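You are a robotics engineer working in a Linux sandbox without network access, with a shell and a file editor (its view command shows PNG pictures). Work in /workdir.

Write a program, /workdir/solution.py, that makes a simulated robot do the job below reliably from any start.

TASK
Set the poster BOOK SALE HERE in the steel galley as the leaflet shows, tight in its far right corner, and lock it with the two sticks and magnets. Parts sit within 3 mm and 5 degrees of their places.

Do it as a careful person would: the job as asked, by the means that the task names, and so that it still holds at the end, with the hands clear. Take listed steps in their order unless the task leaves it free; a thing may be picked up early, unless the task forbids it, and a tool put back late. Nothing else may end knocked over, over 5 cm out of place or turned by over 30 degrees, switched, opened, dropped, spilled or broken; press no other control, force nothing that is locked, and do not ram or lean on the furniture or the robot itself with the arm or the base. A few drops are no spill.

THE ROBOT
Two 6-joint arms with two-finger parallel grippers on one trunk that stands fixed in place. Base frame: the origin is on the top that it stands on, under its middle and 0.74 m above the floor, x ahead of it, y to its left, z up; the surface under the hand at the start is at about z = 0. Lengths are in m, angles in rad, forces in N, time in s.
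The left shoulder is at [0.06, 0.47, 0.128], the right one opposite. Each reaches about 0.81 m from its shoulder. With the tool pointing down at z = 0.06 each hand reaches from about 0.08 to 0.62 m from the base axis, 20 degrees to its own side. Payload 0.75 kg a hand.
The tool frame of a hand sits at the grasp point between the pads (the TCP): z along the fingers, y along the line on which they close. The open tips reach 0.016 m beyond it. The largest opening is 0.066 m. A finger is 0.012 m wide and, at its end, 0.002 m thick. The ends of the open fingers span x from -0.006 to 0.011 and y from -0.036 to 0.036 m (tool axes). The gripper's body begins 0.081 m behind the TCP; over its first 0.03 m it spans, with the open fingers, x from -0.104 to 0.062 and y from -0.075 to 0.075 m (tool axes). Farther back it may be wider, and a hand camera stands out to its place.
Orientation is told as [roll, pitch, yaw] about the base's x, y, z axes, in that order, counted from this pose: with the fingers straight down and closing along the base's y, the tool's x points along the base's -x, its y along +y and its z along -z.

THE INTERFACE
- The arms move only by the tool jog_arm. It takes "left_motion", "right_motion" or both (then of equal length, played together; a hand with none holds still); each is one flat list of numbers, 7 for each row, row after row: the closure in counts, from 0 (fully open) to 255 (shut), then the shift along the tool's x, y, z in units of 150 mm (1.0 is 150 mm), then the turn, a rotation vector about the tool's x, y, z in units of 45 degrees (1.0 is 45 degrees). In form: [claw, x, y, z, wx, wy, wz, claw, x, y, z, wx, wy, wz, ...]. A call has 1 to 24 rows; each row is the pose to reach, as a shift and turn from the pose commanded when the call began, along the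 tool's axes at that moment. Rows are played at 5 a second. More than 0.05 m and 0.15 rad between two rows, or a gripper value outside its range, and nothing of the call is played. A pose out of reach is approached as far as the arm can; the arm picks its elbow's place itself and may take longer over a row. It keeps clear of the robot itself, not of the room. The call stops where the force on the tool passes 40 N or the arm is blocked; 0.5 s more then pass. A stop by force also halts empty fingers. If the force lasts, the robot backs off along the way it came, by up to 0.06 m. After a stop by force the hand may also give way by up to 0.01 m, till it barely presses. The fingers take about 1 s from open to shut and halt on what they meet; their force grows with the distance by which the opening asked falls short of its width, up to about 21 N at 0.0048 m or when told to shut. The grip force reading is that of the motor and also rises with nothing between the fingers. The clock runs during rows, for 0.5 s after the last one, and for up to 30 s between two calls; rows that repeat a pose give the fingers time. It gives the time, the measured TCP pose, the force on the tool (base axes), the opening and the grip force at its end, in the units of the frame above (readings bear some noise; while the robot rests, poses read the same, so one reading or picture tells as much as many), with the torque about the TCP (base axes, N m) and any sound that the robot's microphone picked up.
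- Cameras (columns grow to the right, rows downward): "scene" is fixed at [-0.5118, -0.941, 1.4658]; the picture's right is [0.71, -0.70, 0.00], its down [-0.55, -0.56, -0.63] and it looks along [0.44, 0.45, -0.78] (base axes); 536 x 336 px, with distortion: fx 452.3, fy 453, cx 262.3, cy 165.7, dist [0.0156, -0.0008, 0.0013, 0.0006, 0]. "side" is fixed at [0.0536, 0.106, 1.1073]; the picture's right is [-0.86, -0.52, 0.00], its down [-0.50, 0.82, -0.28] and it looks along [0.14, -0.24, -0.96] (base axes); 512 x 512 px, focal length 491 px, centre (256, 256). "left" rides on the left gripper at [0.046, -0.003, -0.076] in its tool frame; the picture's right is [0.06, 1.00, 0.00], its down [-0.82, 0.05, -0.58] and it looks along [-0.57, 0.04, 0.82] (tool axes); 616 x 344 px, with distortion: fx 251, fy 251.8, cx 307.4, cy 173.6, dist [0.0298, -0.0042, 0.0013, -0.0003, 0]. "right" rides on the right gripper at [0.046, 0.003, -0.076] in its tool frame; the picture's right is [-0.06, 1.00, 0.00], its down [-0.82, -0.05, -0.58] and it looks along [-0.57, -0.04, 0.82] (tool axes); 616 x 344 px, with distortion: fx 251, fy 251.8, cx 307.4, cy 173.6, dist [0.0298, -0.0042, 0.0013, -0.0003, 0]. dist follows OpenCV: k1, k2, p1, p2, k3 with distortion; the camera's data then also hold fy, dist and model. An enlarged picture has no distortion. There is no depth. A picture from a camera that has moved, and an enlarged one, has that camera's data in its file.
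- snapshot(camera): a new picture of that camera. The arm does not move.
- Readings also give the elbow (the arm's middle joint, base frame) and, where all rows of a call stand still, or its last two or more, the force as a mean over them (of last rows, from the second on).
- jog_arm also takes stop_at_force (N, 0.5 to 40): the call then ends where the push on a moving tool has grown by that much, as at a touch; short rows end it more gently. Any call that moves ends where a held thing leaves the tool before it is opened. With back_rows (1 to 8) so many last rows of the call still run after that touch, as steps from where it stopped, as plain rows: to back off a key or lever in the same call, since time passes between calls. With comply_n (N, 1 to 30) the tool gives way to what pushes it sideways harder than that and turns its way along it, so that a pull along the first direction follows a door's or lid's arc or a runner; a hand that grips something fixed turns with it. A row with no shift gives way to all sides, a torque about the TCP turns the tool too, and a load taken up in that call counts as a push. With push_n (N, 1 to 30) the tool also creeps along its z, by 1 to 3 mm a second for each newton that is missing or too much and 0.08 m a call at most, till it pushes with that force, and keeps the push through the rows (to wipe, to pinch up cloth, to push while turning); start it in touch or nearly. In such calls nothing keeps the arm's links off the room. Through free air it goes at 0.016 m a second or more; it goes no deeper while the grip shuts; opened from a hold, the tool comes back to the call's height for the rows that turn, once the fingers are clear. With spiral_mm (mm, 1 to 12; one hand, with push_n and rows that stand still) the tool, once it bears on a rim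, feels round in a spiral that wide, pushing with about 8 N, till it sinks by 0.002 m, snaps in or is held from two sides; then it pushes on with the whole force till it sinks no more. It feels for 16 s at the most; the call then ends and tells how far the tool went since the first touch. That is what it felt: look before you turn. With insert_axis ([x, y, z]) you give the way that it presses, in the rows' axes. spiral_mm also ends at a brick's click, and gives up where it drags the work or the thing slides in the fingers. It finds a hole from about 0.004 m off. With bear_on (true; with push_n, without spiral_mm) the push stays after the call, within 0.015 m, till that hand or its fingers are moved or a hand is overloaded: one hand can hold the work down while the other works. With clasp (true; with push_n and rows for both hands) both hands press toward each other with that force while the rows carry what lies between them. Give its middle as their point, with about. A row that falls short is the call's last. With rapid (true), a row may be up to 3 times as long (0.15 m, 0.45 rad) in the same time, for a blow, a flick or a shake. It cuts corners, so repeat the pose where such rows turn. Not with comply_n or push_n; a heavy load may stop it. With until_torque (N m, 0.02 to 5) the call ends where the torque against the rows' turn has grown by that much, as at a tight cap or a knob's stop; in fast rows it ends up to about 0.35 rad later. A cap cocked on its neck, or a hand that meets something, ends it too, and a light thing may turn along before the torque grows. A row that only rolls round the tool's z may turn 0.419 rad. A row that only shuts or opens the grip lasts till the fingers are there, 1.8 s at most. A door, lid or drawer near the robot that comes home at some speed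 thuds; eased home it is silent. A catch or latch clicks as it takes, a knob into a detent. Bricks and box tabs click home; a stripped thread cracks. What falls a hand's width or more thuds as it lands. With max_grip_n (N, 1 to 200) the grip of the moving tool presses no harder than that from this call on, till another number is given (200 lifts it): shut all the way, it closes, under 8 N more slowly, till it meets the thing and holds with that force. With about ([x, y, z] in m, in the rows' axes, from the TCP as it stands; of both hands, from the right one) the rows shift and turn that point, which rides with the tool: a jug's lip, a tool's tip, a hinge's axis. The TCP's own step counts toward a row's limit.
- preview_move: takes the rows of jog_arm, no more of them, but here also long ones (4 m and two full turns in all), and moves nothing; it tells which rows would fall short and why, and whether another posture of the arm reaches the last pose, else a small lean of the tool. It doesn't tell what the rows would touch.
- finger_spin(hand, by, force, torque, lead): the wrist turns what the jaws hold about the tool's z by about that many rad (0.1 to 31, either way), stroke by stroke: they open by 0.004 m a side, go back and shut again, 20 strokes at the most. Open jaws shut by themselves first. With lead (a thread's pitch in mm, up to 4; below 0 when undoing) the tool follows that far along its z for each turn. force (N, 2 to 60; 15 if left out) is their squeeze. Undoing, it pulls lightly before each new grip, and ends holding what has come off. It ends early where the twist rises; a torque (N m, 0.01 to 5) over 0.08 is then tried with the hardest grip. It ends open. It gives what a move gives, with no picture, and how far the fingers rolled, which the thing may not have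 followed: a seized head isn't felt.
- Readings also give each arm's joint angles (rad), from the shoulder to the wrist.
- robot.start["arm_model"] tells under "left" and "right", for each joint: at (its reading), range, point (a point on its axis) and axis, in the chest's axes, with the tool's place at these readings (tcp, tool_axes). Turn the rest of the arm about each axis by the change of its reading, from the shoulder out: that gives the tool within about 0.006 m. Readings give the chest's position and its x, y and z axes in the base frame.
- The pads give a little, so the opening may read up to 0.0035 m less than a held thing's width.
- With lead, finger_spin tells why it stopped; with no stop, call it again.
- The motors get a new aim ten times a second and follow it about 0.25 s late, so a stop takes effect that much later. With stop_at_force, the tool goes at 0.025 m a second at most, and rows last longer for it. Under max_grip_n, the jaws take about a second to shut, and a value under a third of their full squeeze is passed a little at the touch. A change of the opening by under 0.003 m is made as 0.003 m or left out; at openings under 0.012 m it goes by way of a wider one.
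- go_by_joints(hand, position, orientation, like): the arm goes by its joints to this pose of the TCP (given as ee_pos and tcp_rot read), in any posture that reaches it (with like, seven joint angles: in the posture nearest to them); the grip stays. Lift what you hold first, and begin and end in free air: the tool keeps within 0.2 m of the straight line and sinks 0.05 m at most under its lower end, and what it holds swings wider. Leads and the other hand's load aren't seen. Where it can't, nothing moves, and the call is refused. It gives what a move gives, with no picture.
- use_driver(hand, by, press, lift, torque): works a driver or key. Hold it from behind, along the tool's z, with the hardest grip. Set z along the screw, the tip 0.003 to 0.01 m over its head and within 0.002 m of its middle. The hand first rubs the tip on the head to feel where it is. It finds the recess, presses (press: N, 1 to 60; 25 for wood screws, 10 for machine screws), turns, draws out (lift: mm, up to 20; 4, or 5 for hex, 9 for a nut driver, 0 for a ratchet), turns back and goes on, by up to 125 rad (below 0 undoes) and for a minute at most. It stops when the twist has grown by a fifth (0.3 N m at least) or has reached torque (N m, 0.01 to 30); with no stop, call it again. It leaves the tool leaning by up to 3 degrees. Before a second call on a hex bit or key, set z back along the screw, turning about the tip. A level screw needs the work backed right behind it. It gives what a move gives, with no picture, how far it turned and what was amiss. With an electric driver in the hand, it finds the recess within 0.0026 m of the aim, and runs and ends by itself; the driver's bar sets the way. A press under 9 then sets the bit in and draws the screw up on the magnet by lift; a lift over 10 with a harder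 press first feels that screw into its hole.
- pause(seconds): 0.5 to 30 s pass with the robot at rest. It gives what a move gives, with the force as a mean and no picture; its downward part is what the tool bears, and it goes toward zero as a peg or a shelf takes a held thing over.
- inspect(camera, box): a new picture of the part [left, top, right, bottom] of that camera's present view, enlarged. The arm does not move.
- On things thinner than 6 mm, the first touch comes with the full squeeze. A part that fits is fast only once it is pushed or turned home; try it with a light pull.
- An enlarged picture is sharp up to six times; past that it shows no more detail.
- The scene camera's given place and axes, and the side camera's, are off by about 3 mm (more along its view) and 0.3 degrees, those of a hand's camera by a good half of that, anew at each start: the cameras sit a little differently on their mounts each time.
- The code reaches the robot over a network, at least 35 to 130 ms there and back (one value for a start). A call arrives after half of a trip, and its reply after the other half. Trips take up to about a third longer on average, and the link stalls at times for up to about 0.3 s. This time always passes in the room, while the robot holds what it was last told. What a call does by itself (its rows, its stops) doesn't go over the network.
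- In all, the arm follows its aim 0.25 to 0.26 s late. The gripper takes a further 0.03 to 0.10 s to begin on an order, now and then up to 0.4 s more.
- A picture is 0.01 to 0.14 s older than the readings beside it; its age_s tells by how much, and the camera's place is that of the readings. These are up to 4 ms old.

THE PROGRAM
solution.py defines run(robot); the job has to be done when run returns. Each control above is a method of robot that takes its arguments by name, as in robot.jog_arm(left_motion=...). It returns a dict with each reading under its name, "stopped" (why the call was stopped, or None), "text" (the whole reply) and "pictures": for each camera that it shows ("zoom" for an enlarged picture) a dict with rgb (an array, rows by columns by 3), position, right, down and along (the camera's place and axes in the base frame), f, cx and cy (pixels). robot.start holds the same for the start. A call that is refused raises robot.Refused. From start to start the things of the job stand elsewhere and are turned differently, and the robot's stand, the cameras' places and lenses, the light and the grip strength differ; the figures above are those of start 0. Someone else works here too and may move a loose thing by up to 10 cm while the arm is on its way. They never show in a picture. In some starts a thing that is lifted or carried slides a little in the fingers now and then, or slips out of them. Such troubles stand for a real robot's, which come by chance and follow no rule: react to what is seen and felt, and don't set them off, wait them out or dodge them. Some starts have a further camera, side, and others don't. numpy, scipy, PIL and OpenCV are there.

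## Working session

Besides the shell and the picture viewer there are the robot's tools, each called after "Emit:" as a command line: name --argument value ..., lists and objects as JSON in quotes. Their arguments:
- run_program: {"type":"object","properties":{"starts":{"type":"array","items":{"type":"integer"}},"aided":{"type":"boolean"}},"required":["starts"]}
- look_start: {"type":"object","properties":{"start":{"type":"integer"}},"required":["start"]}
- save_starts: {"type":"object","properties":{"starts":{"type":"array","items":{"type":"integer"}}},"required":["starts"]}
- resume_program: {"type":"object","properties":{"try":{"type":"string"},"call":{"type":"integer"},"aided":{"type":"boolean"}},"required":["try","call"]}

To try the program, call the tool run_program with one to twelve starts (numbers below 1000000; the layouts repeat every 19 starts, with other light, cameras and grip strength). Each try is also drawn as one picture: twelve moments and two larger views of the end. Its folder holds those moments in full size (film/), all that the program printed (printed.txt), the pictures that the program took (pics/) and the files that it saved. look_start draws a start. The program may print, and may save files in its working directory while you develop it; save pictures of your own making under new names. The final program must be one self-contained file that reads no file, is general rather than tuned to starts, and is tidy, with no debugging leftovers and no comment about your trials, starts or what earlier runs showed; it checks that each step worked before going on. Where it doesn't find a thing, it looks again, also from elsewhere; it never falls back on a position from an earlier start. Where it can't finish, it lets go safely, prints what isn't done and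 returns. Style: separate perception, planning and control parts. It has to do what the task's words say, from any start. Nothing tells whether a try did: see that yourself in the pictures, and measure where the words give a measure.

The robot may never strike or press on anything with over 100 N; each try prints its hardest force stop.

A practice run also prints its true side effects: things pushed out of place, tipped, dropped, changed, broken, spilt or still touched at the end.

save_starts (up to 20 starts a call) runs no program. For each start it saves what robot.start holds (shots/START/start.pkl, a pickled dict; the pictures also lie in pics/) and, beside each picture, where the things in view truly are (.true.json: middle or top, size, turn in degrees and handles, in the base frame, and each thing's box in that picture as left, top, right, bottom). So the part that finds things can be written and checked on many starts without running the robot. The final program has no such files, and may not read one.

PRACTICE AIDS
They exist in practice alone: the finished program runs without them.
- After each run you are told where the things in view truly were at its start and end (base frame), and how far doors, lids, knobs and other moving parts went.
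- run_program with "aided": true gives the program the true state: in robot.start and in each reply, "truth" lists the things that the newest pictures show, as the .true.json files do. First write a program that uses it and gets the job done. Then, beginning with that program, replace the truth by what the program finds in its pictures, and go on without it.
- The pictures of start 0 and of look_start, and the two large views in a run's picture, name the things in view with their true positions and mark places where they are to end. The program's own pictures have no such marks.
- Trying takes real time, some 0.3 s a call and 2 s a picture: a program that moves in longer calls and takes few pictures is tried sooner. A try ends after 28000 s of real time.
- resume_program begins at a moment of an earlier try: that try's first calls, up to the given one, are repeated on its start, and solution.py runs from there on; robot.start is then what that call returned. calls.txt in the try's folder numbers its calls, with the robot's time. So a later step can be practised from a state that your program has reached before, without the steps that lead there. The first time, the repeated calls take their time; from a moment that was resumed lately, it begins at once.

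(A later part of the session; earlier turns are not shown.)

View /workdir/tmp/a.png

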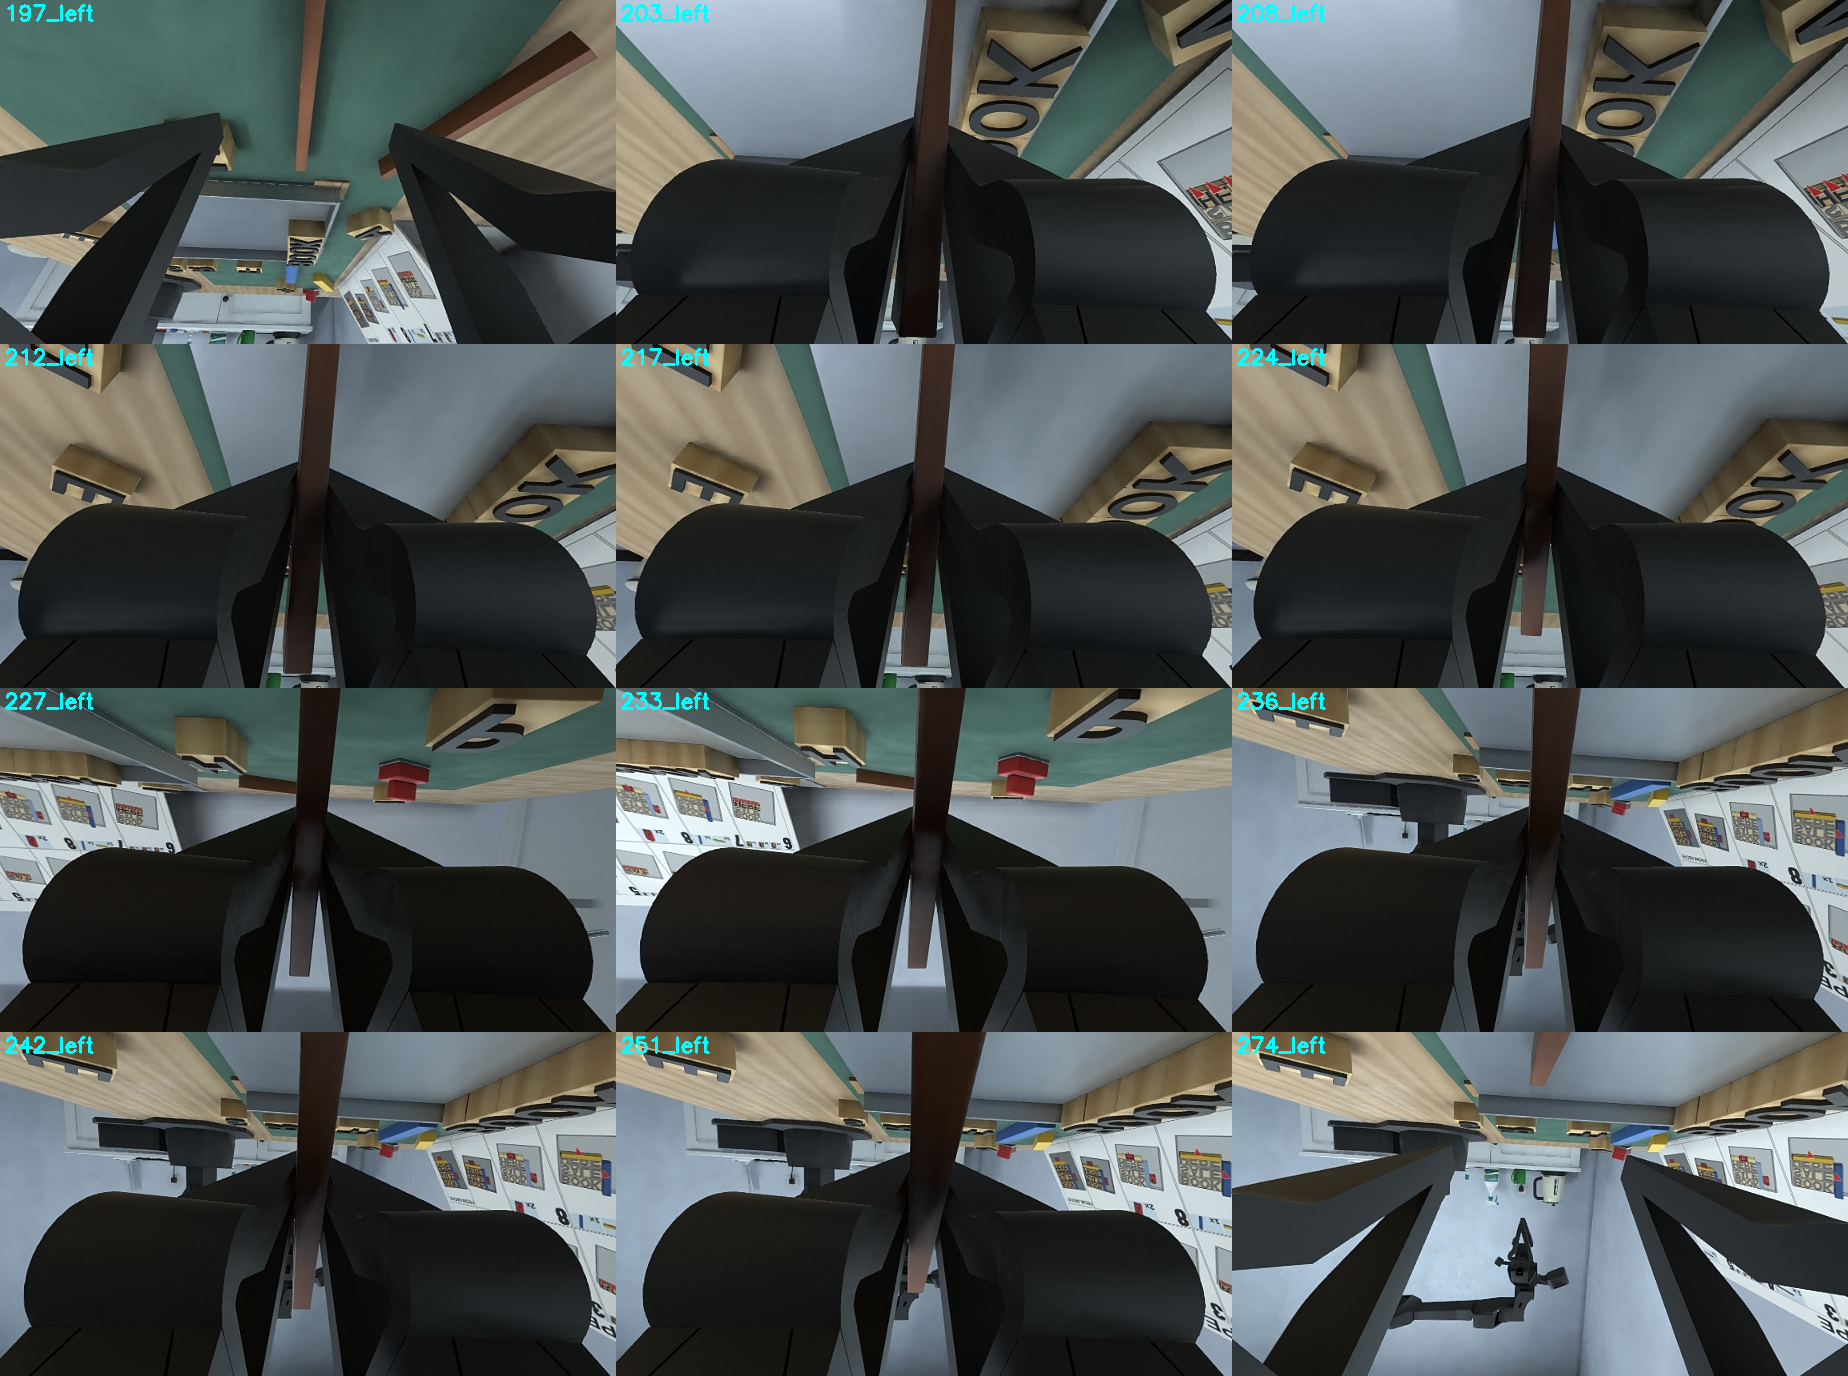

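```bash
cd /workdir && cat src/5_scene.py
```

```text
# ======================================================================================
# Perception: the scene, from many pictures
# ======================================================================================

@dataclass
class Shot:
    """A hand camera's picture, with the joint readings and the finger gap that go with it."""
    picture: dict
    model: ArmModel
    q: np.ndarray
    gap: float

    def view(self):
        view = View(self.picture, self.model, self.gap)
        view.T = self.model.true_pose(self.q) @ self.model.mount
        return view


class Scene:
    """What is known of the galley, the board, the leaflet and the loose parts."""

    def __init__(self):
        self.galley = self.board = None
        self.leaflet = []
        self.parts = []
        self.lost = []  # parts that have left their places and have not been found again
        self.wanted = None  # the kind of part that is being searched for

    def set_galley(self, T):
        self.galley = Body("galley", T, shape=GALLEY)
        self.board = Body("board", T @ BOARD_FROM_GALLEY, shape=BOARD_SHAPE)

    def chocks(self):
        return Body("chocks", self.galley.T, shape=CHOCKS)

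    def fixtures(self):
        return [self.galley, self.chocks(), self.board]

    def obstacles(self, *but):
        fixed = [self.galley, self.chocks(), *self.leaflet] if self.galley else []
        return fixed + [part for part in self.parts if part not in but]

    def level(self, points, margin=0.0):
        """The height of the ground under points; the board and the galley count margin wider."""
        on_board = (np.abs(apply(inv(self.board.T), points)[..., :2]) < BOARD_SHAPE.size[:2] / 2 + margin).all(-1)
        return np.where(self.in_galley(points, margin), FLOOR_Z, np.where(on_board, BOARD_Z, 0.0))

    def in_galley(self, points, margin=0.0):
        local = apply(inv(self.galley.T), points)[..., :2] - np.array([-DEPTH, WIDTH]) * MM / 2
        return (np.abs(local) < np.array([DEPTH, WIDTH]) * MM / 2 + margin).all(-1)

    def around(self, *but):
        return [part for part in self.parts if part not in but] + self.fixtures()

    def clashes(self, part, others):
        """Whether the part would have to reach into another one or into the galley's wall."""
        points = apply(part.T, part.shape.core)
        return any(other.distance(points) < -1.5 * MM for other in others
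                   if other is self.galley or (other in self.parts and norm(other.centre - part.centre) < 0.15))

    def laid_flat(self, part):
        """The part's pose set square on the ground, if it nearly is so and all on one level; else None."""
        T = part.squared()
        corners = apply(T, part.shape.corners)
        levels = np.r_[self.level(corners, 2 * MM), self.level(corners, -2 * MM)]
        if self.in_galley(part.centre, -3 * MM) and self.in_galley(corners, 3 * MM).all():
            levels = np.array([FLOOR_Z])
        elif part.shape.is_bar and not self.level(corners, -2 * MM).any():
            levels = np.zeros(1)
        sink = corners[:, 2].min() - levels[0]
        doubt = np.sqrt(np.diag(part.cov))
        lift = np.abs((part.corners() - corners)[:, 2]).max()
        if np.ptp(levels) == 0 and abs(sink) < 2.5 * MM + 2 * doubt[2] and lift < 2.5 * MM + doubt[2]:
            return shifted(T, -sink * EZ)
        return None

    def expectation(self, part):
        """Where a part is expected in a new picture: mean and covariance."""
        flat = self.laid_flat(part)
        if flat is None:
            return part.T, part.cov + spread(1, 1, 1, 1)
        keep, drift = np.array([1, 1, 0, 0, 0, 1]), 0.15 if self.in_galley(part.centre) else 1
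        return flat, part.cov * np.outer(keep, keep) + spread(drift, 0.2, 0.4, drift)

    def disturb(self, points):
        """Notes that the hand has worked at these points, so that the parts about them may have shifted."""
        for part in self.parts:
            distance = norm(part.corners()[:, None] - points, axis=2).min()
            shift = 1.5 if distance < 0.04 else 0.5 * (distance < 0.2)
            part.cov = part.cov + spread(shift, 0, 0, shift)

    def doubt_everything(self):
        for part in self.parts:
            part.cov = part.cov + spread(2, 0, 0, 2)

    def observe(self, view, hints=()):
        """Fits the camera and the parts in its view; drops parts that are gone and adds new ones."""
        shares = {part: view.share_seen(part, self.around(part)) for part in self.parts
                  if view.pixels_per_mm(part.centre) > 0.6}
        shares = {part: share for part, share in shares.items() if share > 0.2}
        for part in self._track(view, shares):
            sharpness = view.sharpness(part.centre)
            if sharpness > min(0.6, 0.9 * part.sharpest) and shares[part] > 0.5:
                self._check(view, part, shares[part])
                part.sharpest = max(part.sharpest, sharpness)
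        self.discover(view, hints)
        for part in self.parts:
            if part.shape.is_bar and part.T[2, 2] < -0.5:
                part.T = part.T @ frame(expm(np.pi * EX))  # a bar is the same either way up

    def _track(self, view, shares):
        """Fits the camera and the parts together; a part follows the picture as far as that can be trusted."""
        near, fitted = list(shares), []
        expected = [self.expectation(part) for part in near]
        biases = [self._bias(view, part) / shares[part] for part in near]
        for part, (mean, _) in zip(near, expected):
            part.T = mean
        galley, board = (Body(body.kind, body.T, shape=body.shape) for body in (self.galley, self.board))
        prior = block_diag(spread(2, 2, 0.3, 0.3), spread(0.01, 0.01, 0.01, 0.01), spread(1, 0.1, 0.01, 0.2),
                           *[cov + bias for (_, cov), bias in zip(expected, biases)])
        rest = [part for part in self.parts if part not in near] + [self.chocks()]
        result = fit(view, [galley, board, *near], rest, (12, 8, 5, 3), prior)
        for i, (part, (mean, cov), bias) in enumerate(zip(near, expected, biases), 2):
            change, part.score = offset(part.T, mean), result.score[i]
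            gain = cov @ np.linalg.inv(cov + bias) * np.clip(4 * part.score - 1.6, 0, 1)
            if part.score > 0.65 and change @ np.linalg.solve(cov + bias, change) > 16:
                part.cov = result.covs[i] + bias
            else:
                part.T, part.cov = moved(mean, gain @ change), cov - gain @ (cov + bias - result.covs[i]) @ gain.T
            if result.count[i] > 15:
                fitted.append(part)
        return fitted

    @staticmethod
    def _bias(view, part):
        """How far off one picture may put a part."""
        return spread(1, 0.1, 0.1, 1) * 0.2 / view.sharpness(part.centre) ** 3

    def _check(self, view, part, share):
        """Makes sure that a part in clear view is where, what and which way up it is thought to be."""
        others, flat = self.around(part), self.laid_flat(part) is not None
        slack = 0.15 * (flat and self.in_galley(part.centre))  # close neighbours blur a part's edges
        if part.score < 0.7 - slack or not flat:
            self._seek(view, part, others)
        legible = part.shape.letter and not part.is_tumbled
        if part.score < 0.5:
            likeness = READER.correlation(view, part) if legible else view.colour_share(part, others) - 0.15
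            likeness *= bool(legible or part.shape.is_bar or slack)
            if part.score < 0.5 - slack and likeness < 0.6 - slack:
                self.lose(part)
        elif part.shape.letter and part.is_tumbled:
            if identify_block(view, part.centre, others):
                self.lose(part)
        elif legible:
            if share > 0.8 and view.sharpness(part.centre) > 0.9:
                self._proofread(view, part)
                if part.kind in ("S", "H") and not self.in_galley(part.centre):
                    self._weigh(view, part, part.T @ planar((0, 0, 0), np.pi), others)
        elif part.shape.is_bar:
            kept, slid = (Body(part.kind, part.T, self.expectation(part)[1]) for _ in range(2))
            if slide_to_ends(view, slid, others, 60 * MM) and not self.clashes(slid, others):
                if fit_alone(view, slid, others, 1) > 1.5 * fit_alone(view, kept, others, 1) + 1.5:
                    part.adopt(slid)
            if part.belief < 2:
                self._weigh(view, part, self._rolled(part), others)

    def _seek(self, view, part, others):
        """Searches farther for the part's pose."""
        free = Body(part.kind, part.T, spread(6, 8, 10, 8))
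        fit_alone(view, free, others, 5)
        starts = [free.T, part.T, self._rolled(part)] if part.shape.is_bar else [free.T]
        best = max((self.rested(view, Body(part.kind, T), others) for T in starts),
                   key=lambda way: self._merit(way, others))
        margin = 0.02 if self.laid_flat(part) is None else 0.2 if self.in_galley(part.centre) else 0.1
        if best.score > 0.55 and self._merit(best, others) > max(self._merit(part, others) + margin, 0.4):
            part.adopt(best)

    def _merit(self, part, others):
        """How likely a fitted pose is: lying flat is the rule, and neither hovering nor sharing room is possible."""
        merit = part.score - 0.5 * self.clashes(part, others)
        if self.laid_flat(part) is not None:
            return merit + 0.1 + 0.05 * (not part.is_tumbled)
        misplaced = abs(clearance(part, others))
        if self.level(part.centre, 3 * MM) == 0:  # the board alone bears nothing that has its middle beside it
            misplaced = max(misplaced, clearance(part, [other for other in others if other is not self.board]))
        for end in (1, -1) if part.shape.is_bar else ():  # a bar is borne on both sides of its middle
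            misplaced = max(misplaced, clearance(part, others, end * part.shape.core[:, 0] > -15 * MM))
        return merit - np.clip(misplaced / (20 * MM) - 0.1, 0, 0.3)

    def rested(self, view, part, others):
        """The part slid along its lines of sight onto the ground, flat or as it leans, whichever fits better."""
        levels = sorted({float(self.level(part.centre, margin)) for margin in (-12 * MM, 12 * MM)})
        ways = [Body(part.kind, self._projected(view, part, level), spread(4, 0.2, 0.4, 4)) for level in levels]
        for way in ways if part.shape.is_bar else ():
            slide_to_ends(view, way, others, 40 * MM)
        ray = (part.centre - view.eye) / (view.eye[2] - part.centre[2])
        ways.append(Body(part.kind, shifted(part.T, clearance(part, others) * ray), spread(4, 1.5, 5, 4)))
        for way in ways:
            fit_alone(view, way, others, 3)
        return max(ways, key=lambda way: self._merit(way, others))

    @staticmethod
    def _projected(view, part, level):
        """The pose flat on that level in which the part would look most as it does now."""
        T, rays = part.squared(), part.corners() - view.eye
        flat = apply(T, part.shape.corners)
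        heights = flat[:, 2] - flat[:, 2].min() + level
        seen = view.eye + rays * ((heights - view.eye[2]) / rays[:, 2])[:, None]
        turn = np.angle(np.vdot(*((points - points.mean(0)) @ [1, 1j, 0] for points in (flat, seen))))
        return planar(seen.mean(0), turn) @ shifted(T, -flat.mean(0))

    @staticmethod
    def _proofread(view, block):
        match, letter, pose = READER.read(view, block.T, 0)[0]
        if match > max(0.7, READER.correlation(view, block) + 0.08):
            block.kind, block.shape, block.T = letter, SHAPES[letter], pose

    def _rolled(self, bar):
        """A lying bar stood up, or a standing one laid down."""
        T = max((bar.T @ frame(expm(roll * DEG * EX)) for roll in (90, -90)), key=lambda T: T[2, 2])
        corners = apply(T, bar.shape.corners)
        return shifted(T, (self.level(corners) - corners[:, 2]).max() * EZ)

    def _weigh(self, view, part, rival, others):
        """Gathers evidence between the part's pose and a rival one, and keeps the likelier."""
        ways = [Body(part.kind, T, spread(2, 2, 2, 1)) for T in (part.T, rival)]
        for way in ways:
            way.T, way.cov = self.expectation(way)
            fit_alone(view, way, others, 3 * part.shape.is_bar)
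        if not self.clashes(ways[1], others):
            part.belief += (ways[0].score - ways[1].score) * view.pixels_per_mm(part.centre) ** 2
        if part.belief < 0:
            part.adopt(ways[1])
            part.belief = -part.belief

    def lose(self, part):
        if part in self.parts:
            self.parts.remove(part)
        self.lost.append(part)

    def discover(self, view, hints):
        """Adds the parts that show at the hinted poses, where lost parts were, or anywhere else."""
        for hint in [*hints, *self.lost]:
            if view.sharpness(hint.centre) > 0.6 and view.share_seen(hint, self.around()) > 0.5:
                self._admit(view, self.rested(view, hint, self.around()), 0.8)
        found = find_blocks(view, self.parts, self.fixtures())
        for part in found + find_coloured(view, self.parts + found + [self.chocks()], [self.galley, self.board]):
            ways = (part, self.rested(view, part, self.around()))
            part = max(ways, key=lambda way: self._merit(way, self.around()))
            self._admit(view, part, 0.75 if self.in_galley(part.centre) else 0.45)
        letter = next((kind for kind in [part.kind for part in self.lost] + [self.wanted] if kind in GLYPHS), None)
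        for block in find_tumbled(view, letter, self.around(), self.board) if letter else ():
            self._admit(view, self.rested(view, block, self.around()), 0.75)

    def _admit(self, view, part, least):
        """Adds a part whose merit is at least so high; of two sightings of one part, the better is kept."""
        printed = cast_rays(view.eye, part.centre[None], self.leaflet)[0][0] < 1
        doubles = [other for other in self.parts if other.kind == part.kind and overlap(other, part)
                   and (other.score < 0.6 or self.laid_flat(other) is None or abs(other.T[:, 0] @ part.T[:, 0]) > 0.95)]
        others = self.around(*doubles)
        least = max([least] + [self._merit(other, others) + 0.1 for other in doubles])
        part.sharpest = view.sharpness(part.centre)
        if printed or part.sharpest < 0.2 or self.clashes(part, others) or self._merit(part, others) < least:
            return
        if doubles:
            doubles[0].adopt(part)
            return
        self.parts.append(part)
        alike = [other for other in self.lost if other.kind == part.kind]
        if alike:
            self.lost.remove(min(alike, key=lambda other: norm(other.centre - part.centre)))

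    def measure_load(self, view, tool, load):
        """Fits the held part, whose pose is told in the tool frame, and hides it from later fits."""
        axes, others, best = block_diag(tool[:3, :3], tool[:3, :3]), self.around(), None
        for shift, turn in ((0, 0), (0, 12), (0, -12), (8, 0), (-8, 0), (0, 25), (0, -25), (0, 40), (0, -40)):
            slip = frame(expm(turn * DEG * EY), FINGERTIP + shift * MM * EX) @ frame(p=-FINGERTIP)
            doubt = np.r_[np.array([4, 0.7, 2]) * MM, np.array([1, 5 if best else 1.5, 1]) * DEG]
            body = Body(load.kind, tool @ slip @ load.T, axes @ np.diag(doubt ** 2) @ axes.T)
            if body.shape.is_bar:
                slide_to_ends(view, body, others, 20 * MM)
            fit_alone(view, body, others, 3)
            if best is None or body.score > max(best.score + 0.15, 0.65):
                best = body
            if best.score > 0.72:
                break
        load.score = best.score
        if best.score > 0.55:
            load.T = inv(tool) @ best.T
        view.free &= 1 - cv2.dilate(view.silhouette([Body(load.kind, tool @ load.T)]), np.ones((9, 9), np.uint8))

    def find_leaflet(self, views):
        """Notes the stretch of the board's far side behind which paper stands."""
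        slope = self.board.T @ frame(expm(LEAFLET_LEAN * EY), (BOARD_SHAPE.size[0] / 2 + LEAFLET_GAP, 0, -BOARD_Z))
        run = np.arange(-0.47, 0.47, 0.01)
        points = apply(slope, [[(0, y, z) for z in (0.02, 0.03, 0.04, 0.05)] for y in run])
        votes = np.zeros(len(run))
        for view in views:
            pixels = view.project(points)
            r, _, b = np.moveaxis(view.sample(pixels), -1, 0)
            seen = view.sees(pixels) & (np.abs(points[..., 1] - view.eye[1]) < 0.5 * view.eye[2])
            votes += (seen * np.where(r - b < 0.2 * r, 1, -1)).sum(1)
        paper = run[np.convolve(np.sign(votes), np.ones(7), "same") > 2]
        if len(paper):
            box = np.array([(0, paper[0] - 0.03, 0), (0.25, paper[-1] + 0.03, 0.31)]) / MM
            self.leaflet = [Body("leaflet", slope, shape=Shape(TABLE, [box]))]


class Calibration:
    """Kalman filter over the errors of both arms' joint readings and the poses of the galley and the board."""

    PLANAR = np.eye(6)[:, [0, 1, 5]]

    def __init__(self, scene, models):
        self.scene, self.models = scene, models
        joints = np.r_[np.array([1, 1, 1, 2.5, 2.5, 2.5]) * DEG, np.full(6, 0.004)]
        self.cov = np.diag(np.r_[joints, joints, 0.03, 0.03, 0.1, 0.015, 0.015, 0.05] ** 2)
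        self.cov[24:, 24:] += np.kron([[0, 1], [1, 1]], self.cov[24:27, 24:27])

    def add(self, shot, reaches, correction=np.eye(4), shifts=((0, 0),)):
        """Learns from a picture, if enough of its edges are found; gives how many are, and how many should be.

        The fit starts from the picture's pose so corrected, and from that pose shifted where it fails.
        """
        scene, model, q, view = self.scene, shot.model, shot.q, shot.view()
        first, means = 12 * self.models.index(model), [view.T, scene.galley.T, scene.board.T]
        J = model.jacobian(model.true_angles(q), view.eye)
        H = np.zeros((18, 30))
        H[:6, first:first + 12] = np.c_[J, J * (q - model.zero)]
        H[6:, 24:] = block_diag(self.PLANAR, self.PLANAR)
        prior = H @ self.cov @ H.T + block_diag(spread(1, 1, 0.15, 0.15), *[spread(0.02, 0.02, 0.01, 0.01)] * 2)
        best = None
        for x, y in shifts:
            bodies = [Body(body.kind, body.T, shape=body.shape) for body in (scene.galley, scene.board)]
            view.T = shifted(correction @ means[0], (x * MM, y * MM, 0))
            result = fit(view, bodies, [scene.chocks(), *scene.parts], reaches, prior, means)
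            result.share = result.count @ result.score / max(result.count.sum(), 40)
            result.change = np.concatenate([offset(thing.T, mean) for thing, mean in zip([view, *bodies], means)])
            best = result if best is None or result.share > best.share else best
            if best.share > 0.72:
                break
        if best.share > 0.58:
            gain = self.cov @ H.T @ np.linalg.inv(prior)
            change = gain @ best.change
            self.cov = self.cov - gain @ (prior - best.cov) @ gain.T
            for i, each in enumerate(self.models):
                each.errors = each.errors + change[12 * i:12 * i + 12]
            scene.galley.T = moved(scene.galley.T, self.PLANAR @ change[24:27])
            scene.board.T = moved(scene.board.T, self.PLANAR @ change[27:])
        return best.count @ best.score, best.count.sum()


def calibrate(scene, surveys):
    """Learns the arms' errors and the galley's pose from each arm's shots; tells whether the result fits them."""
    models = [shots[0].model for shots in surveys]
    shifts = sorted(itertools.product((0, 16, -16), repeat=2), key=norm)
    for first in (0, 2, 3, 6):
        for model in models:
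            model.errors = np.zeros(12)
        calibration, scene.galley = Calibration(scene, models), None
        for shots in surveys:
            for shot in shots[first:] + shots[:first]:
                if shot.model.errors.any():
                    calibration.add(shot, (16, 10, 6, 3, 3), shifts=shifts[:5])
                    continue
                galley, quality = find_galley([shot.view()])
                if quality > 0.3:
                    if scene.galley is None:
                        scene.set_galley(galley)
                    calibration.add(shot, (24, 16, 10, 6, 3, 3), scene.galley.T @ inv(galley), shifts)
        if all(model.errors.any() for model in models):
            calibration = Calibration(scene, models)
            edges = [np.sum([calibration.add(shot, (6, 4, 3)) for shot in shots], 0) for shots in surveys]
            if all(found > 0.7 * expected for found, expected in edges):
                return True
    return False
```

```bash
cd /workdir && cat src/6_planning.py
```

```text
# ======================================================================================
# Planning
# ======================================================================================

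POSTER = ("BOOK", "SALE", "HERE")
FAR, RIGHT = EX, -EY  # in the galley's frame
HOVER = 48 * MM  # from how far above a grasp or a push the hand looks and comes down
MARGIN = 2.5 * MM  # the least room wanted beside a finger


@dataclass(eq=False)
class Slot:
    """A part's place in the galley's frame, and the directions in which it has to lie tight."""
    name: str
    kind: str
    T: np.ndarray
    tight: tuple


def leaflet_steps():
    """The slots in the order in which the leaflet fills them."""
    slots = []

    def add(name, kind, x, y, yaw, tight=(FAR, RIGHT)):
        place = np.array([x * MM, y * MM, -SHAPES[kind].corners[:, 2].min()])
        slots.append(Slot(name, kind, planar(place, yaw * DEG), tight))

    for row, word in enumerate(POSTER):
        if row:
            add(f"the strip after {POSTER[row - 1]}", "strip", 4 - 50 * row, 60, 90)
        for i, letter in enumerate(word):
            add(f"letter {i + 1} ({letter}) of {word}", letter, -21 - 50 * row, 15 + 30 * i, -90)
    add("the foot stick", "foot stick", -152, 59, 90)
    add("the side stick", "side stick", -70, 130, 0)
    add("the foot magnet", "magnet", -173, 59, 90, (FAR,))
    add("the side magnet", "magnet", -70, 151, 0, (RIGHT,))
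    return slots


def like_poses(kind, T):
    """The poses in which a part looks as it does at T."""
    return [T] if kind in GLYPHS and kind != "O" else [T, T @ planar((0, 0, 0), np.pi)]


def misfit(scene, slot, part):
    """The part's offset from the slot, in the galley's axes."""
    T = inv(scene.galley.T) @ part.T
    return min((offset(T, place) for place in like_poses(slot.kind, slot.T)), key=lambda d: norm(d[3:]))


def occupants(scene, slots):
    """For each slot, the part that lies flat in it or a short push away from it."""
    found = {}
    for slot in slots:
        best = 24 * MM
        for part in scene.parts:
            if part.kind == slot.kind and part not in found.values():
                d = misfit(scene, slot, part)
                if norm(d[:2]) < best and abs(d[2]) < 3 * MM and norm(d[3:5]) < 8 * DEG and abs(d[5]) < 20 * DEG:
                    best, found[slot] = norm(d[:2]), part
    return found


def looseness(scene, slot, part, direction):
    """How far the part's hindmost corner has yet to go in that direction."""
    d = misfit(scene, slot, part)
    across = np.abs(np.cross(direction, EZ) @ slot.T[:3, :3]) @ part.shape.size
    return -d[:3] @ direction + abs(d[5]) * across / 4


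def hindmost(slot, direction, filled):
    """The last of the filled slots in the line behind this one."""
    last = slot
    for other in filled:
        line = apply(inv(other.T), slot.T[:3, 3] + (other.T[:3, 3] - slot.T[:3, 3]) @ direction * direction)
        in_line = (np.abs(line[:2]) < SHAPES[other.kind].size[:2] / 2).all()
        if in_line and (other.T[:3, 3] - last.T[:3, 3]) @ direction < 0:
            last = other
    return last


def intruders(scene, slot, filled):
    """The parts that lie in the galley where the hand needs room for the slot."""
    points = apply(scene.galley.T @ slot.T, SHAPES[slot.kind].core)
    return [part for part in scene.parts if part not in filled.values() and scene.in_galley(part.centre, 15 * MM)
            and distance_to(points, [part]) < 28 * MM]


def tool_pose(tip, yaw, lean):
    """The tool with its fingertips at tip, its camera looking toward yaw and its fingers leaning that way."""
    R = expm(yaw * EZ) @ expm(-lean * EY) @ TOOL_DOWN
    return frame(R, tip - R @ FINGERTIP)


def finger_points():
    points = []
    for z in np.r_[16:-14:-2.5, -14:-73:-8] * MM:
        ring = np.array([[np.interp(-z, -FINGER_RINGS[:, 0, 2], FINGER_RINGS[:, i, axis]) for axis in range(3)]
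                         for i in (0, 1, 3, 2, 0)])
        for a, b in zip(ring, ring[1:]):
            count = int(np.ceil(norm(b - a) / (3 * MM if z > -14 * MM else 10 * MM)))
            points += list(np.linspace(a, b, count, endpoint=False))
    return np.array(points)


FINGER_POINTS = finger_points()
HAND_POINTS = np.vstack([box_surface(box, 16 * MM) for box in HAND_BOXES])


def distance_to(points, bodies):
    """The least distance from the points to the bodies and the robot's columns, up to 30 mm."""
    least = 30 * MM
    low, high = points.min(0) - least, points.max(0) + least
    for body in bodies:
        corners = body.corners()
        if (corners.max(0) > low).all() and (corners.min(0) < high).all():
            least = min(least, body.distance(points[points[:, 2] < corners[:, 2].max() + 30 * MM]))
    for x, y, radius, height in COLUMNS:
        if (low[:2] - radius < (x, y)).all() and (high[:2] + radius > (x, y)).all():
            least = min(least, np.maximum(norm(points[:, :2] - (x, y), axis=1) - radius, points[:, 2] - height).min())
    return least


def shortfall(value, wanted):
    return (max(wanted - value, 0) / wanted) ** 2


def posture_cost(model, T):
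    """Grows as the arm nears the end of its reach or of a joint's range; infinite beyond."""
    q = model.readings_for(T)
    if q is None:
        return np.inf
    stretch = model.stretch(model.pose(q))
    room = min((q - model.limits[:, 0]).min(), (model.limits[:, 1] - q).min(), q[4] - 0.15)
    if stretch > 0.589 or room < 0.09:
        return np.inf
    return 2 * (max(stretch - 0.53, 0) / 0.05) ** 3 + 2 * shortfall(room, 0.3)


def cheapest(options, first_cost, complete):
    """The cheapest plan that the robot allows; complete gives an option's plan, at no less than its first cost."""
    queue = [(first_cost(option), i, option, None) for i, option in enumerate(options)]
    heapq.heapify(queue)
    while queue and queue[0][0] < 60:
        cost, i, option, plan = heapq.heappop(queue)
        if plan is None:
            plan = complete(option, cost)
            heapq.heappush(queue, (plan.cost, i, option, plan))
        elif plan.is_allowed():
            return plan
    return None


@dataclass
class Grasp:
    """A way to hold a part: the tool's pose in the part's frame, and the part's width between the pads."""
    T: np.ndarray
    width: float
    cost: float

    @property
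    def lean(self):
        return np.arctan2(-self.T[2, 0], -self.T[2, 2])


def grasps_of(part):
    """Grasps from above; a bar is held off its middle, so that the camera sees both of its ends."""
    shape, centre = part.shape, 0.0
    if part.is_tumbled:
        yield from grasps_of_tumbled(part)
        return
    if shape.letter:
        ways, height, shifts = [(0, 42 * MM, 0), (np.pi / 2, 30 * MM, 1.5)], 11 * MM, {0: 0, -6: 0.7, 6: 0.7}
    elif shape.is_bar:
        ways, height, shifts = [(0, shape.size[1], 0)], 8.5 * MM, {0: 0, -12: 0.7, 25: 2.5, 50: 4}
        centre = 35 * MM - shape.size[0] / 2
    else:
        ways, height, shifts = [(0, 8 * MM, 0)], 19 * MM, {0: 0}
    for (yaw, width, cost), flip, lean, shift in itertools.product(ways, (0, np.pi), range(-28, 46, 7), shifts):
        tip = (centre + shift * MM) * expm((yaw + flip) * EZ)[:, 0] + (shape.corners[:, 2].min() + height) * EZ
        yield Grasp(tool_pose(tip, yaw + flip, lean * DEG), width, cost + shifts[shift] + (lean / 28) ** 2)


def grasps_of_tumbled(part):
    """Grasps across a lying bar, or along the axis about which a block or magnet can be rolled."""
    level, box = frame(turn_toward(part.up, EZ)), part.shape.boxes[0]
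    for axis, sign in itertools.product((1, 2) if part.shape.is_bar else (0, 1), (1, -1)):
        closing = sign * level[:3, axis]
        for lean in range(-35, 50, 7) if abs(closing[2]) < 0.1 else ():
            T = tool_pose(apply(level, box.mean(0)), np.arctan2(-closing[0], closing[1]), lean * DEG)
            toward_end = (part.shape.size[0] / 2 - 35 * MM) * np.sign(T[0, 0]) * EX
            shift = toward_end if part.shape.is_bar else 3 * MM * T[:3, 2]
            yield Grasp(inv(level) @ shifted(T, shift), box[1, axis] - box[0, axis], (lean / 28) ** 2)


class Planner:
    """Chooses the hand, the grasp, the push and the route that leave the most room."""

    def __init__(self, scene, arms):
        self.scene, self.arms = scene, arms
        self.failures = []  # true tool poses at which a step did not work

    def finger_room(self, T, gap, obstacles):
        return distance_to(apply(T, np.vstack(on_both_fingers(FINGER_POINTS, gap))), obstacles)

    def hand_cost(self, T, gap, obstacles):
        """Grows as the hand's body nears anything, or the fingertips the ground."""
        hand, tips = apply(T, HAND_POINTS), apply(T, np.vstack(on_both_fingers(FINGER_RINGS[0], gap)))
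        room = min(distance_to(hand, obstacles), (hand[:, 2] - self.scene.level(hand)).min())
        above = max((tips[:, 2] - self.scene.level(tips, 2 * MM)).min(), -2.5 * MM)
        return 16 * shortfall(room, 12 * MM) + 10 * shortfall(above, 3 * MM)

    def approach_cost(self, arm, hover):
        """Favours the hand that is there already, and what has not failed before."""
        def apart(A, B):
            d = offset(A, B)
            return norm(d[:3]) / 0.1 + norm(d[3:]) / 0.4

        return 0.8 * min(apart(hover, arm.pose), 1) + sum(2 * np.exp(-apart(hover, T)) for T in self.failures)

    # ---- carrying

    def transfer(self, parts, slot):
        """The best way to bring one of the parts to the slot, or first to set one upright."""
        upright = [part for part in parts if not part.is_tumbled]
        if not upright:
            return self.righting(parts[0])
        tight = [self.scene.galley.T[:3, :3] @ direction for direction in slot.tight]
        return self._bring(upright, like_poses(slot.kind, self.scene.galley.T @ slot.T), tight, 5)

    def righting(self, part):
        """The best way to roll a block or magnet nearly a quarter turn, or to pick up a bar for a handover."""
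        if part.shape.is_bar:
            return self._carry([part], [part.T], []) or self.drag(part)
        goals = [EZ] if part.up[2] > -0.9 else [EX, -EX, EY, -EY]
        turn = (84 if -0.9 < part.up[2] < -0.1 else 80) * DEG
        places = [T for goal in goals for T in self.free_spots(part, turn_toward(part.up, goal, turn) @ part.up)[:16]]
        return self._bring([part], places, [], 12)

    def handover(self, giver, load):
        """Where a hand offers a lying bar, rolled by 45 degrees, and the other's plan to take it upright."""
        taker, ways = self.arms[1 - self.arms.index(giver)], []
        for x, flip in itertools.product((0.24, 0.3), (0 * EX, EX, EY, EZ)):
            bar = Body(load.kind, frame(expm(giver.model.side * 44 * DEG * EX), (x, 0, 0.12)))
            offer = bar.T @ frame(expm(np.pi * flip)) @ inv(load.T)
            for grasp in grasps_of(bar):
                take = bar.T @ grasp.T
                if grasp.cost == 0 and offer[2, 2] < 0 and offer[:3, 0] @ take[:3, 0] < 0:
                    cost = posture_cost(giver.model, offer) + posture_cost(taker.model, take)
                    hover = take @ frame(p=-HOVER * EZ)
                    ways.append((offer, Transfer(taker, cost, hover, bar, grasp, grasp.width + 30 * MM, bar.T, [])))
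        return min(ways, key=lambda way: way[1].cost)

    def _bring(self, parts, places, tight, fair_cost):
        """The best way to bring one of the parts to one of the places, at once or by way of a free spot."""
        best = self._carry(parts, places, tight)
        for spot in self.free_spots(parts[0])[:6] if best is None or best.cost > fair_cost else ():
            onward = self._carry([Body(parts[0].kind, spot)], places, tight, parts)
            first = onward and self._carry(parts, like_poses(parts[0].kind, spot), [])
            if first:
                first.cost += onward.cost + 3
                best = first if best is None or first.cost < best.cost else best
                if first.cost < fair_cost + 4:
                    break
        return best

    def set_aside(self, part):
        """The best way to take a part out of the galley."""
        spots = [T for T in self.free_spots(part) if not self.scene.in_galley(T[:3, 3])]
        return self._carry([part], spots[:8], [])

    def free_spots(self, part, up=None):
        """Poses for the part with room around it, lying as now or with that side up; the most central first."""
        scene, spots = self.scene, []
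        level = frame(turn_toward(part.up if up is None else up, EZ))
        corners = apply(level, part.shape.corners)
        around = box_surface(np.array([corners.min(0), corners.max(0)]), 10 * MM)
        yaws = (-90, 0, 90, 180) if part.shape.letter or part.is_tumbled else (90, 0)
        for x, y, yaw in itertools.product(np.arange(0.13, 0.46, 0.03), np.arange(-0.27, 0.28, 0.03), yaws):
            T = planar((x, y, scene.level(np.array([x, y, 0])) - corners[:, 2].min()), yaw * DEG)
            points = apply(T, around)
            flat = np.ptp(np.r_[scene.level(points, 8 * MM), scene.level(points, -8 * MM)]) == 0
            clings = part.kind == "magnet" and scene.in_galley(T[:3, 3])
            if flat and not clings and distance_to(points, scene.obstacles(part)) > 28 * MM:
                spots.append((np.hypot(x - 0.27, y) + 0.04 * (yaw != -90), T @ level))
        chosen = []
        for _, T in sorted(spots, key=lambda spot: spot[0]):
            if all(norm(offset(T, other) * [10, 10, 0, 0, 0, 1]) > 0.8 for other in chosen):
                chosen.append(T)
        return chosen

    def _carry(self, parts, places, tight, absent=()):
        reach = {}

        def reach_cost(arm, grasp, T):
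            key = (id(arm), id(grasp), id(T))
            if key not in reach:
                reach[key] = posture_cost(arm.model, shifted(T @ grasp.T, HOVER * EZ))
            return reach[key]

        def first_cost(option):
            arm, part, grasp, place = option
            if place[2, :3] @ grasp.T[:3, 2] > -0.55:
                return np.inf
            cost = grasp.cost + bool(tight) * (max(grasp.lean / DEG - 14, 0) / 8) ** 2 + reach_cost(arm, grasp, place)
            if cost < np.inf:
                cost += reach_cost(arm, grasp, part.T)
            if cost < np.inf:
                cost += self.approach_cost(arm, self.above(part, grasp))
            return cost

        def complete(option, cost):
            arm, part, grasp, place = option
            pick = part.T @ grasp.T
            room = self.finger_room(pick, grasp.width + 10 * MM, self.scene.obstacles(part, *absent))
            wide = min(grasp.width + np.clip(5 * MM + room, 6 * MM, 24 * MM), FULL_GAP)
            crowding, gap = min((self.hand_cost(pick, gap, self.scene.obstacles(*absent)) + risk, gap)
                                for gap, risk in ((wide, 0), (grasp.width + 6 * MM, 15)))
            cost += crowding + 20 * shortfall((5 * MM + room) / 2, 6 * MM)
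            landing = self.landing(part, grasp, place, tight)
            return Transfer(arm, cost + landing.cost, self.above(part, grasp), part, grasp, gap, place, tight)

        grasps = list(grasps_of(parts[0]))
        return cheapest(itertools.product(self.arms, parts, grasps, places), first_cost, complete)

    @staticmethod
    def above(part, grasp):
        return shifted(part.T @ grasp.T, HOVER * unit(part.T[:3, :3] @ part.up + EZ))

    def landing(self, part, grasp, place, tight):
        """How to set a held part down: slid home where no finger is in the way, else with room left for it."""
        closing = (place @ grasp.T)[:3, 1]
        blocked = sum((d for d in tight if abs(d @ closing) > 0.7 and part.kind != "magnet"), np.zeros(3))
        slide = sum(tight, np.zeros(3)) - blocked
        gap, obstacles = max(grasp.width + 6 * MM, 15 * MM), self.scene.obstacles(part)
        rest, room = None, -np.inf
        for standoff in np.array([10, 12, 14, 16, 19]) * MM:
            trial = shifted(place, -standoff * blocked)
            more = self.finger_room(trial @ grasp.T, gap, obstacles)
            if room < MARGIN + 0.5 * MM and more > room + 0.4 * MM:
                rest, room = trial, more
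        cost = 12 * shortfall(room, MARGIN) + self.hand_cost(rest @ grasp.T, gap, obstacles)
        clear = 2.5 * MM * (part.kind == "magnet")  # a magnet is kept off the steel till it is home
        home = shifted(rest @ grasp.T, 2 * MM * slide + clear * EZ)
        low = shifted(home, 4 * MM * EZ - (12 if part.shape.is_bar else 9) * MM * slide)
        return SimpleNamespace(rest=rest, slide=slide, gap=gap, cost=cost, home=home, low=low,
                               hover=shifted(low, 40 * MM * EZ))

    def landing_of(self, arm, load, plan):
        """The landing for the part as it now sits in the hand; where its place is ruled out, a free spot."""
        grasp = Grasp(inv(load.T), plan.grasp.width, 0)

        def priced(place, tight):
            landing = self.landing(plan.part, grasp, place, tight)
            landing.cost += posture_cost(arm.model, landing.hover)
            return landing

        best = priced(plan.place, plan.tight)
        best.cost += 20 * plan.setbacks ** 2
        if best.cost > 25:
            spots = [T for spot in self.free_spots(plan.part)[:16] for T in like_poses(load.kind, spot)]
            best = min([best] + [priced(spot, []) for spot in spots], key=lambda landing: landing.cost)
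        return best

    # ---- pushing

    def push(self, slot, direction, filled):
        """The best way to push a slot's part tight through the parts behind it; a magnet there is set anew."""
        last = hindmost(slot, direction, filled)
        if last.kind == "magnet":
            return self.transfer([filled[last]], last)
        part, galley, sideways = filled[last], self.scene.galley.T, np.cross(EZ, direction)
        depth, width = (np.abs(d @ last.T[:3, :3]) @ part.shape.size for d in (direction, sideways))
        aside = np.clip((slot.T[:3, 3] - last.T[:3, 3]) @ sideways, *np.array([-1, 1]) * max(width / 2 - 30 * MM, 0))
        end = last.T[:3, 3] - depth / 2 * direction + (aside + misfit(self.scene, last, part)[:3] @ sideways) * sideways
        travel = (end - apply(inv(galley), part.corners())) @ direction
        height = (4.5 if part.shape.letter else 3.2) * MM
        end, forward = apply(galley, [*end[:2], height]), galley[:3, :3] @ direction
        start = end - (travel.max() + 7 * MM) * forward
        snug = galley[:3, :3] @ (sum(last.tight) @ sideways * sideways)
        widest = np.clip(width - 2 * abs(aside) - 14 * MM, 0, 60 * MM)

        def pose(tip, lean):
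            T = tool_pose(tip, np.arctan2(forward[1], forward[0]), lean * DEG)
            return shifted(T, 5 * MM * T[:3, 0] * [1, 1, 0] + 5 * MM * np.sin(lean * DEG) * EZ)

        def first_cost(option):
            arm, lean, gap = option
            hover = shifted(pose(start, lean), HOVER * EZ)
            return (max(posture_cost(arm.model, hover), posture_cost(arm.model, pose(end, lean)))
                    + ((lean - 27) / 15) ** 2 + 1 - gap / max(widest, MM) + self.approach_cost(arm, hover))

        def complete(option, cost):
            arm, lean, gap = option
            first, final = pose(start, lean), pose(end + MM * snug, lean)
            moving = [filled[slot], part]
            room = min(self.finger_room(first, gap, self.scene.obstacles()),
                       self.finger_room(shifted(final, -4 * MM * forward), gap, self.scene.obstacles(*moving)))
            cost += 8 * shortfall(room, 3.5 * MM) + self.hand_cost(first, gap, self.scene.obstacles())
            return Push(arm, cost, shifted(first, HOVER * EZ), {each: filled[each] for each in (slot, last)},
                        forward, first, final, gap)

        gaps = {0.0} | {gap for gap in (widest, 0.6 * widest) if gap > 13 * MM}
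        return cheapest(itertools.product(self.arms, range(22, 47, 4), gaps), first_cost, complete)

    def drag(self, bar):
        """The best way to draw a lying bar away from the board's edge, with the fingertips on top of it."""
        away = unit(np.cross(bar.T[:3, 0], EZ))
        away *= np.sign(away @ (bar.centre - self.scene.board.centre))
        tip = np.r_[bar.centre[:2], BOARD_Z + 3 * MM] + 2 * MM * away
        stroke, gap, plans = 20 * MM * away, 40 * MM, []
        for arm, side, lean in itertools.product(self.arms, (1, -1), range(-14, 15, 7)):
            start = tool_pose(tip, np.arctan2(side * away[1], side * away[0]), lean * DEG)
            hover = shifted(start, HOVER * EZ)
            cost = (lean / 14) ** 2 + self.approach_cost(arm, hover)
            for T in (start, shifted(start, stroke)):
                cost += posture_cost(arm.model, shifted(T, HOVER * EZ)) + self.hand_cost(T, gap, self.scene.obstacles())
            plans.append(Drag(arm, cost, hover, bar, start, stroke, gap))
        return min((plan for plan in plans if plan.cost < 60), key=lambda plan: plan.cost, default=None)

    # ---- looking and travelling

    def viewpoint(self, arm, point, height, yaw, lean):
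        """A pose for a picture of the point, drawn toward the shoulder till it is in easy reach."""
        ahead = expm(yaw * EZ)[:, 0]
        tip = np.r_[point[:2], height] + (0.02 - height * np.tan(max(lean, 0))) * ahead
        inward = unit((arm.model.shoulder + 0.2 * EX - tip) * [1, 1, 0])
        for step in np.arange(0, 0.25, 0.02):
            T = tool_pose(tip + step * inward, yaw, lean)
            if posture_cost(arm.model, T) < 1 and distance_to(apply(T, HAND_POINTS), self.scene.obstacles()) > 25 * MM:
                return T
        return None

    def inspection(self, point, earlier):
        """A close look down on the point, from another side than the earlier looks."""
        looks = []
        for arm, yaw, lean in itertools.product(self.arms, (0, 90, -90, 180), (-20, 0)):
            T = self.viewpoint(arm, point, 0.085, yaw * DEG, lean * DEG)
            if T is not None:
                astray = norm((apply(T, FINGERTIP) - point)[:2])
                repeats = sum(2 * np.exp(-norm(offset(T, other) * [10, 10, 10, 1, 1, 1])) for other in earlier)
                looks.append(Look(arm, (astray / 0.03) ** 2 + lean / 40 + repeats + self.approach_cost(arm, T), T))
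        return min(looks, key=lambda look: look.cost, default=None)

    def route(self, arm, goal, load=None):
        """Poses from the arm's own to the goal, above the parts and around the leaflet and the mast."""
        model, obstacles = arm.model, self.scene.obstacles()
        points = np.vstack([HAND_POINTS[::3], *on_both_fingers(FINGER_RINGS.reshape(-1, 3), arm.gap)])
        if load:
            points = np.vstack([points, apply(load.T, load.shape.corners)])
        safe = max([part.corners()[:, 2].max() for part in self.scene.parts] + [0.034]) + 17 * MM

        def raised(T):
            return shifted(T, max(safe - apply(T, points)[:, 2].min(), 0) * EZ)

        ends = [raised(arm.pose), raised(goal)]
        a, b = (model.readings_for(T) for T in ends)
        if a is None or b is None:
            return None
        rough = [model.true_pose(q) for q in np.linspace(a, b, 7)]
        steps = np.abs([offset(A, B) for A, B in zip(rough, rough[1:])])
        count = int(6 * max(norm(steps[:, :3], axis=1).max() / 0.04, norm(steps[:, 3:], axis=1).max() / 0.135)) + 1
        best = (-np.inf, None)
        for bend in np.array([0, -30, 30, -60, 60, -100, 100]) * MM:
            way = [raised(shifted(model.true_pose(a + share * (b - a)), bend * np.sin(np.pi * share) * EX))
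                   for share in np.arange(1, count) / count]
            if all(model.readings_for(T) is not None for T in way):
                room = min([distance_to(apply(T, points), obstacles) for T in way] + [15 * MM])
                best = max(best, (room, [ends[0], *way, ends[1], goal]), key=lambda pair: pair[0])
                if room >= 15 * MM:
                    break
        return best[1]


@dataclass
class Look:
    arm: "Arm"
    cost: float
    hover: np.ndarray

    def is_allowed(self):
        return True


@dataclass
class Transfer(Look):
    part: Body
    grasp: Grasp
    gap: float
    place: np.ndarray
    tight: list
    setbacks: int = 0

    def is_allowed(self):
        """Close to the robot's body, the robot itself is asked whether the hand can get to the part."""
        pick = self.part.T @ self.grasp.T
        points = np.vstack([HAND_POINTS, *on_both_fingers(FINGER_POINTS, FULL_GAP)])
        return distance_to(apply(pick, points), []) > 28 * MM or self.arm.can_descend(pick, self.hover, self.gap)

    @property
    def is_nudge(self):
        return norm(offset(self.part.T, self.place) * [1, 1, 1, 0.05, 0.05, 0.05]) < 10 * MM


@dataclass
class Push(Look):
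    parts: dict
    direction: np.ndarray
    start: np.ndarray
    end: np.ndarray
    gap: float


@dataclass
class Drag(Look):
    bar: Body
    start: np.ndarray
    stroke: np.ndarray
    gap: float
```

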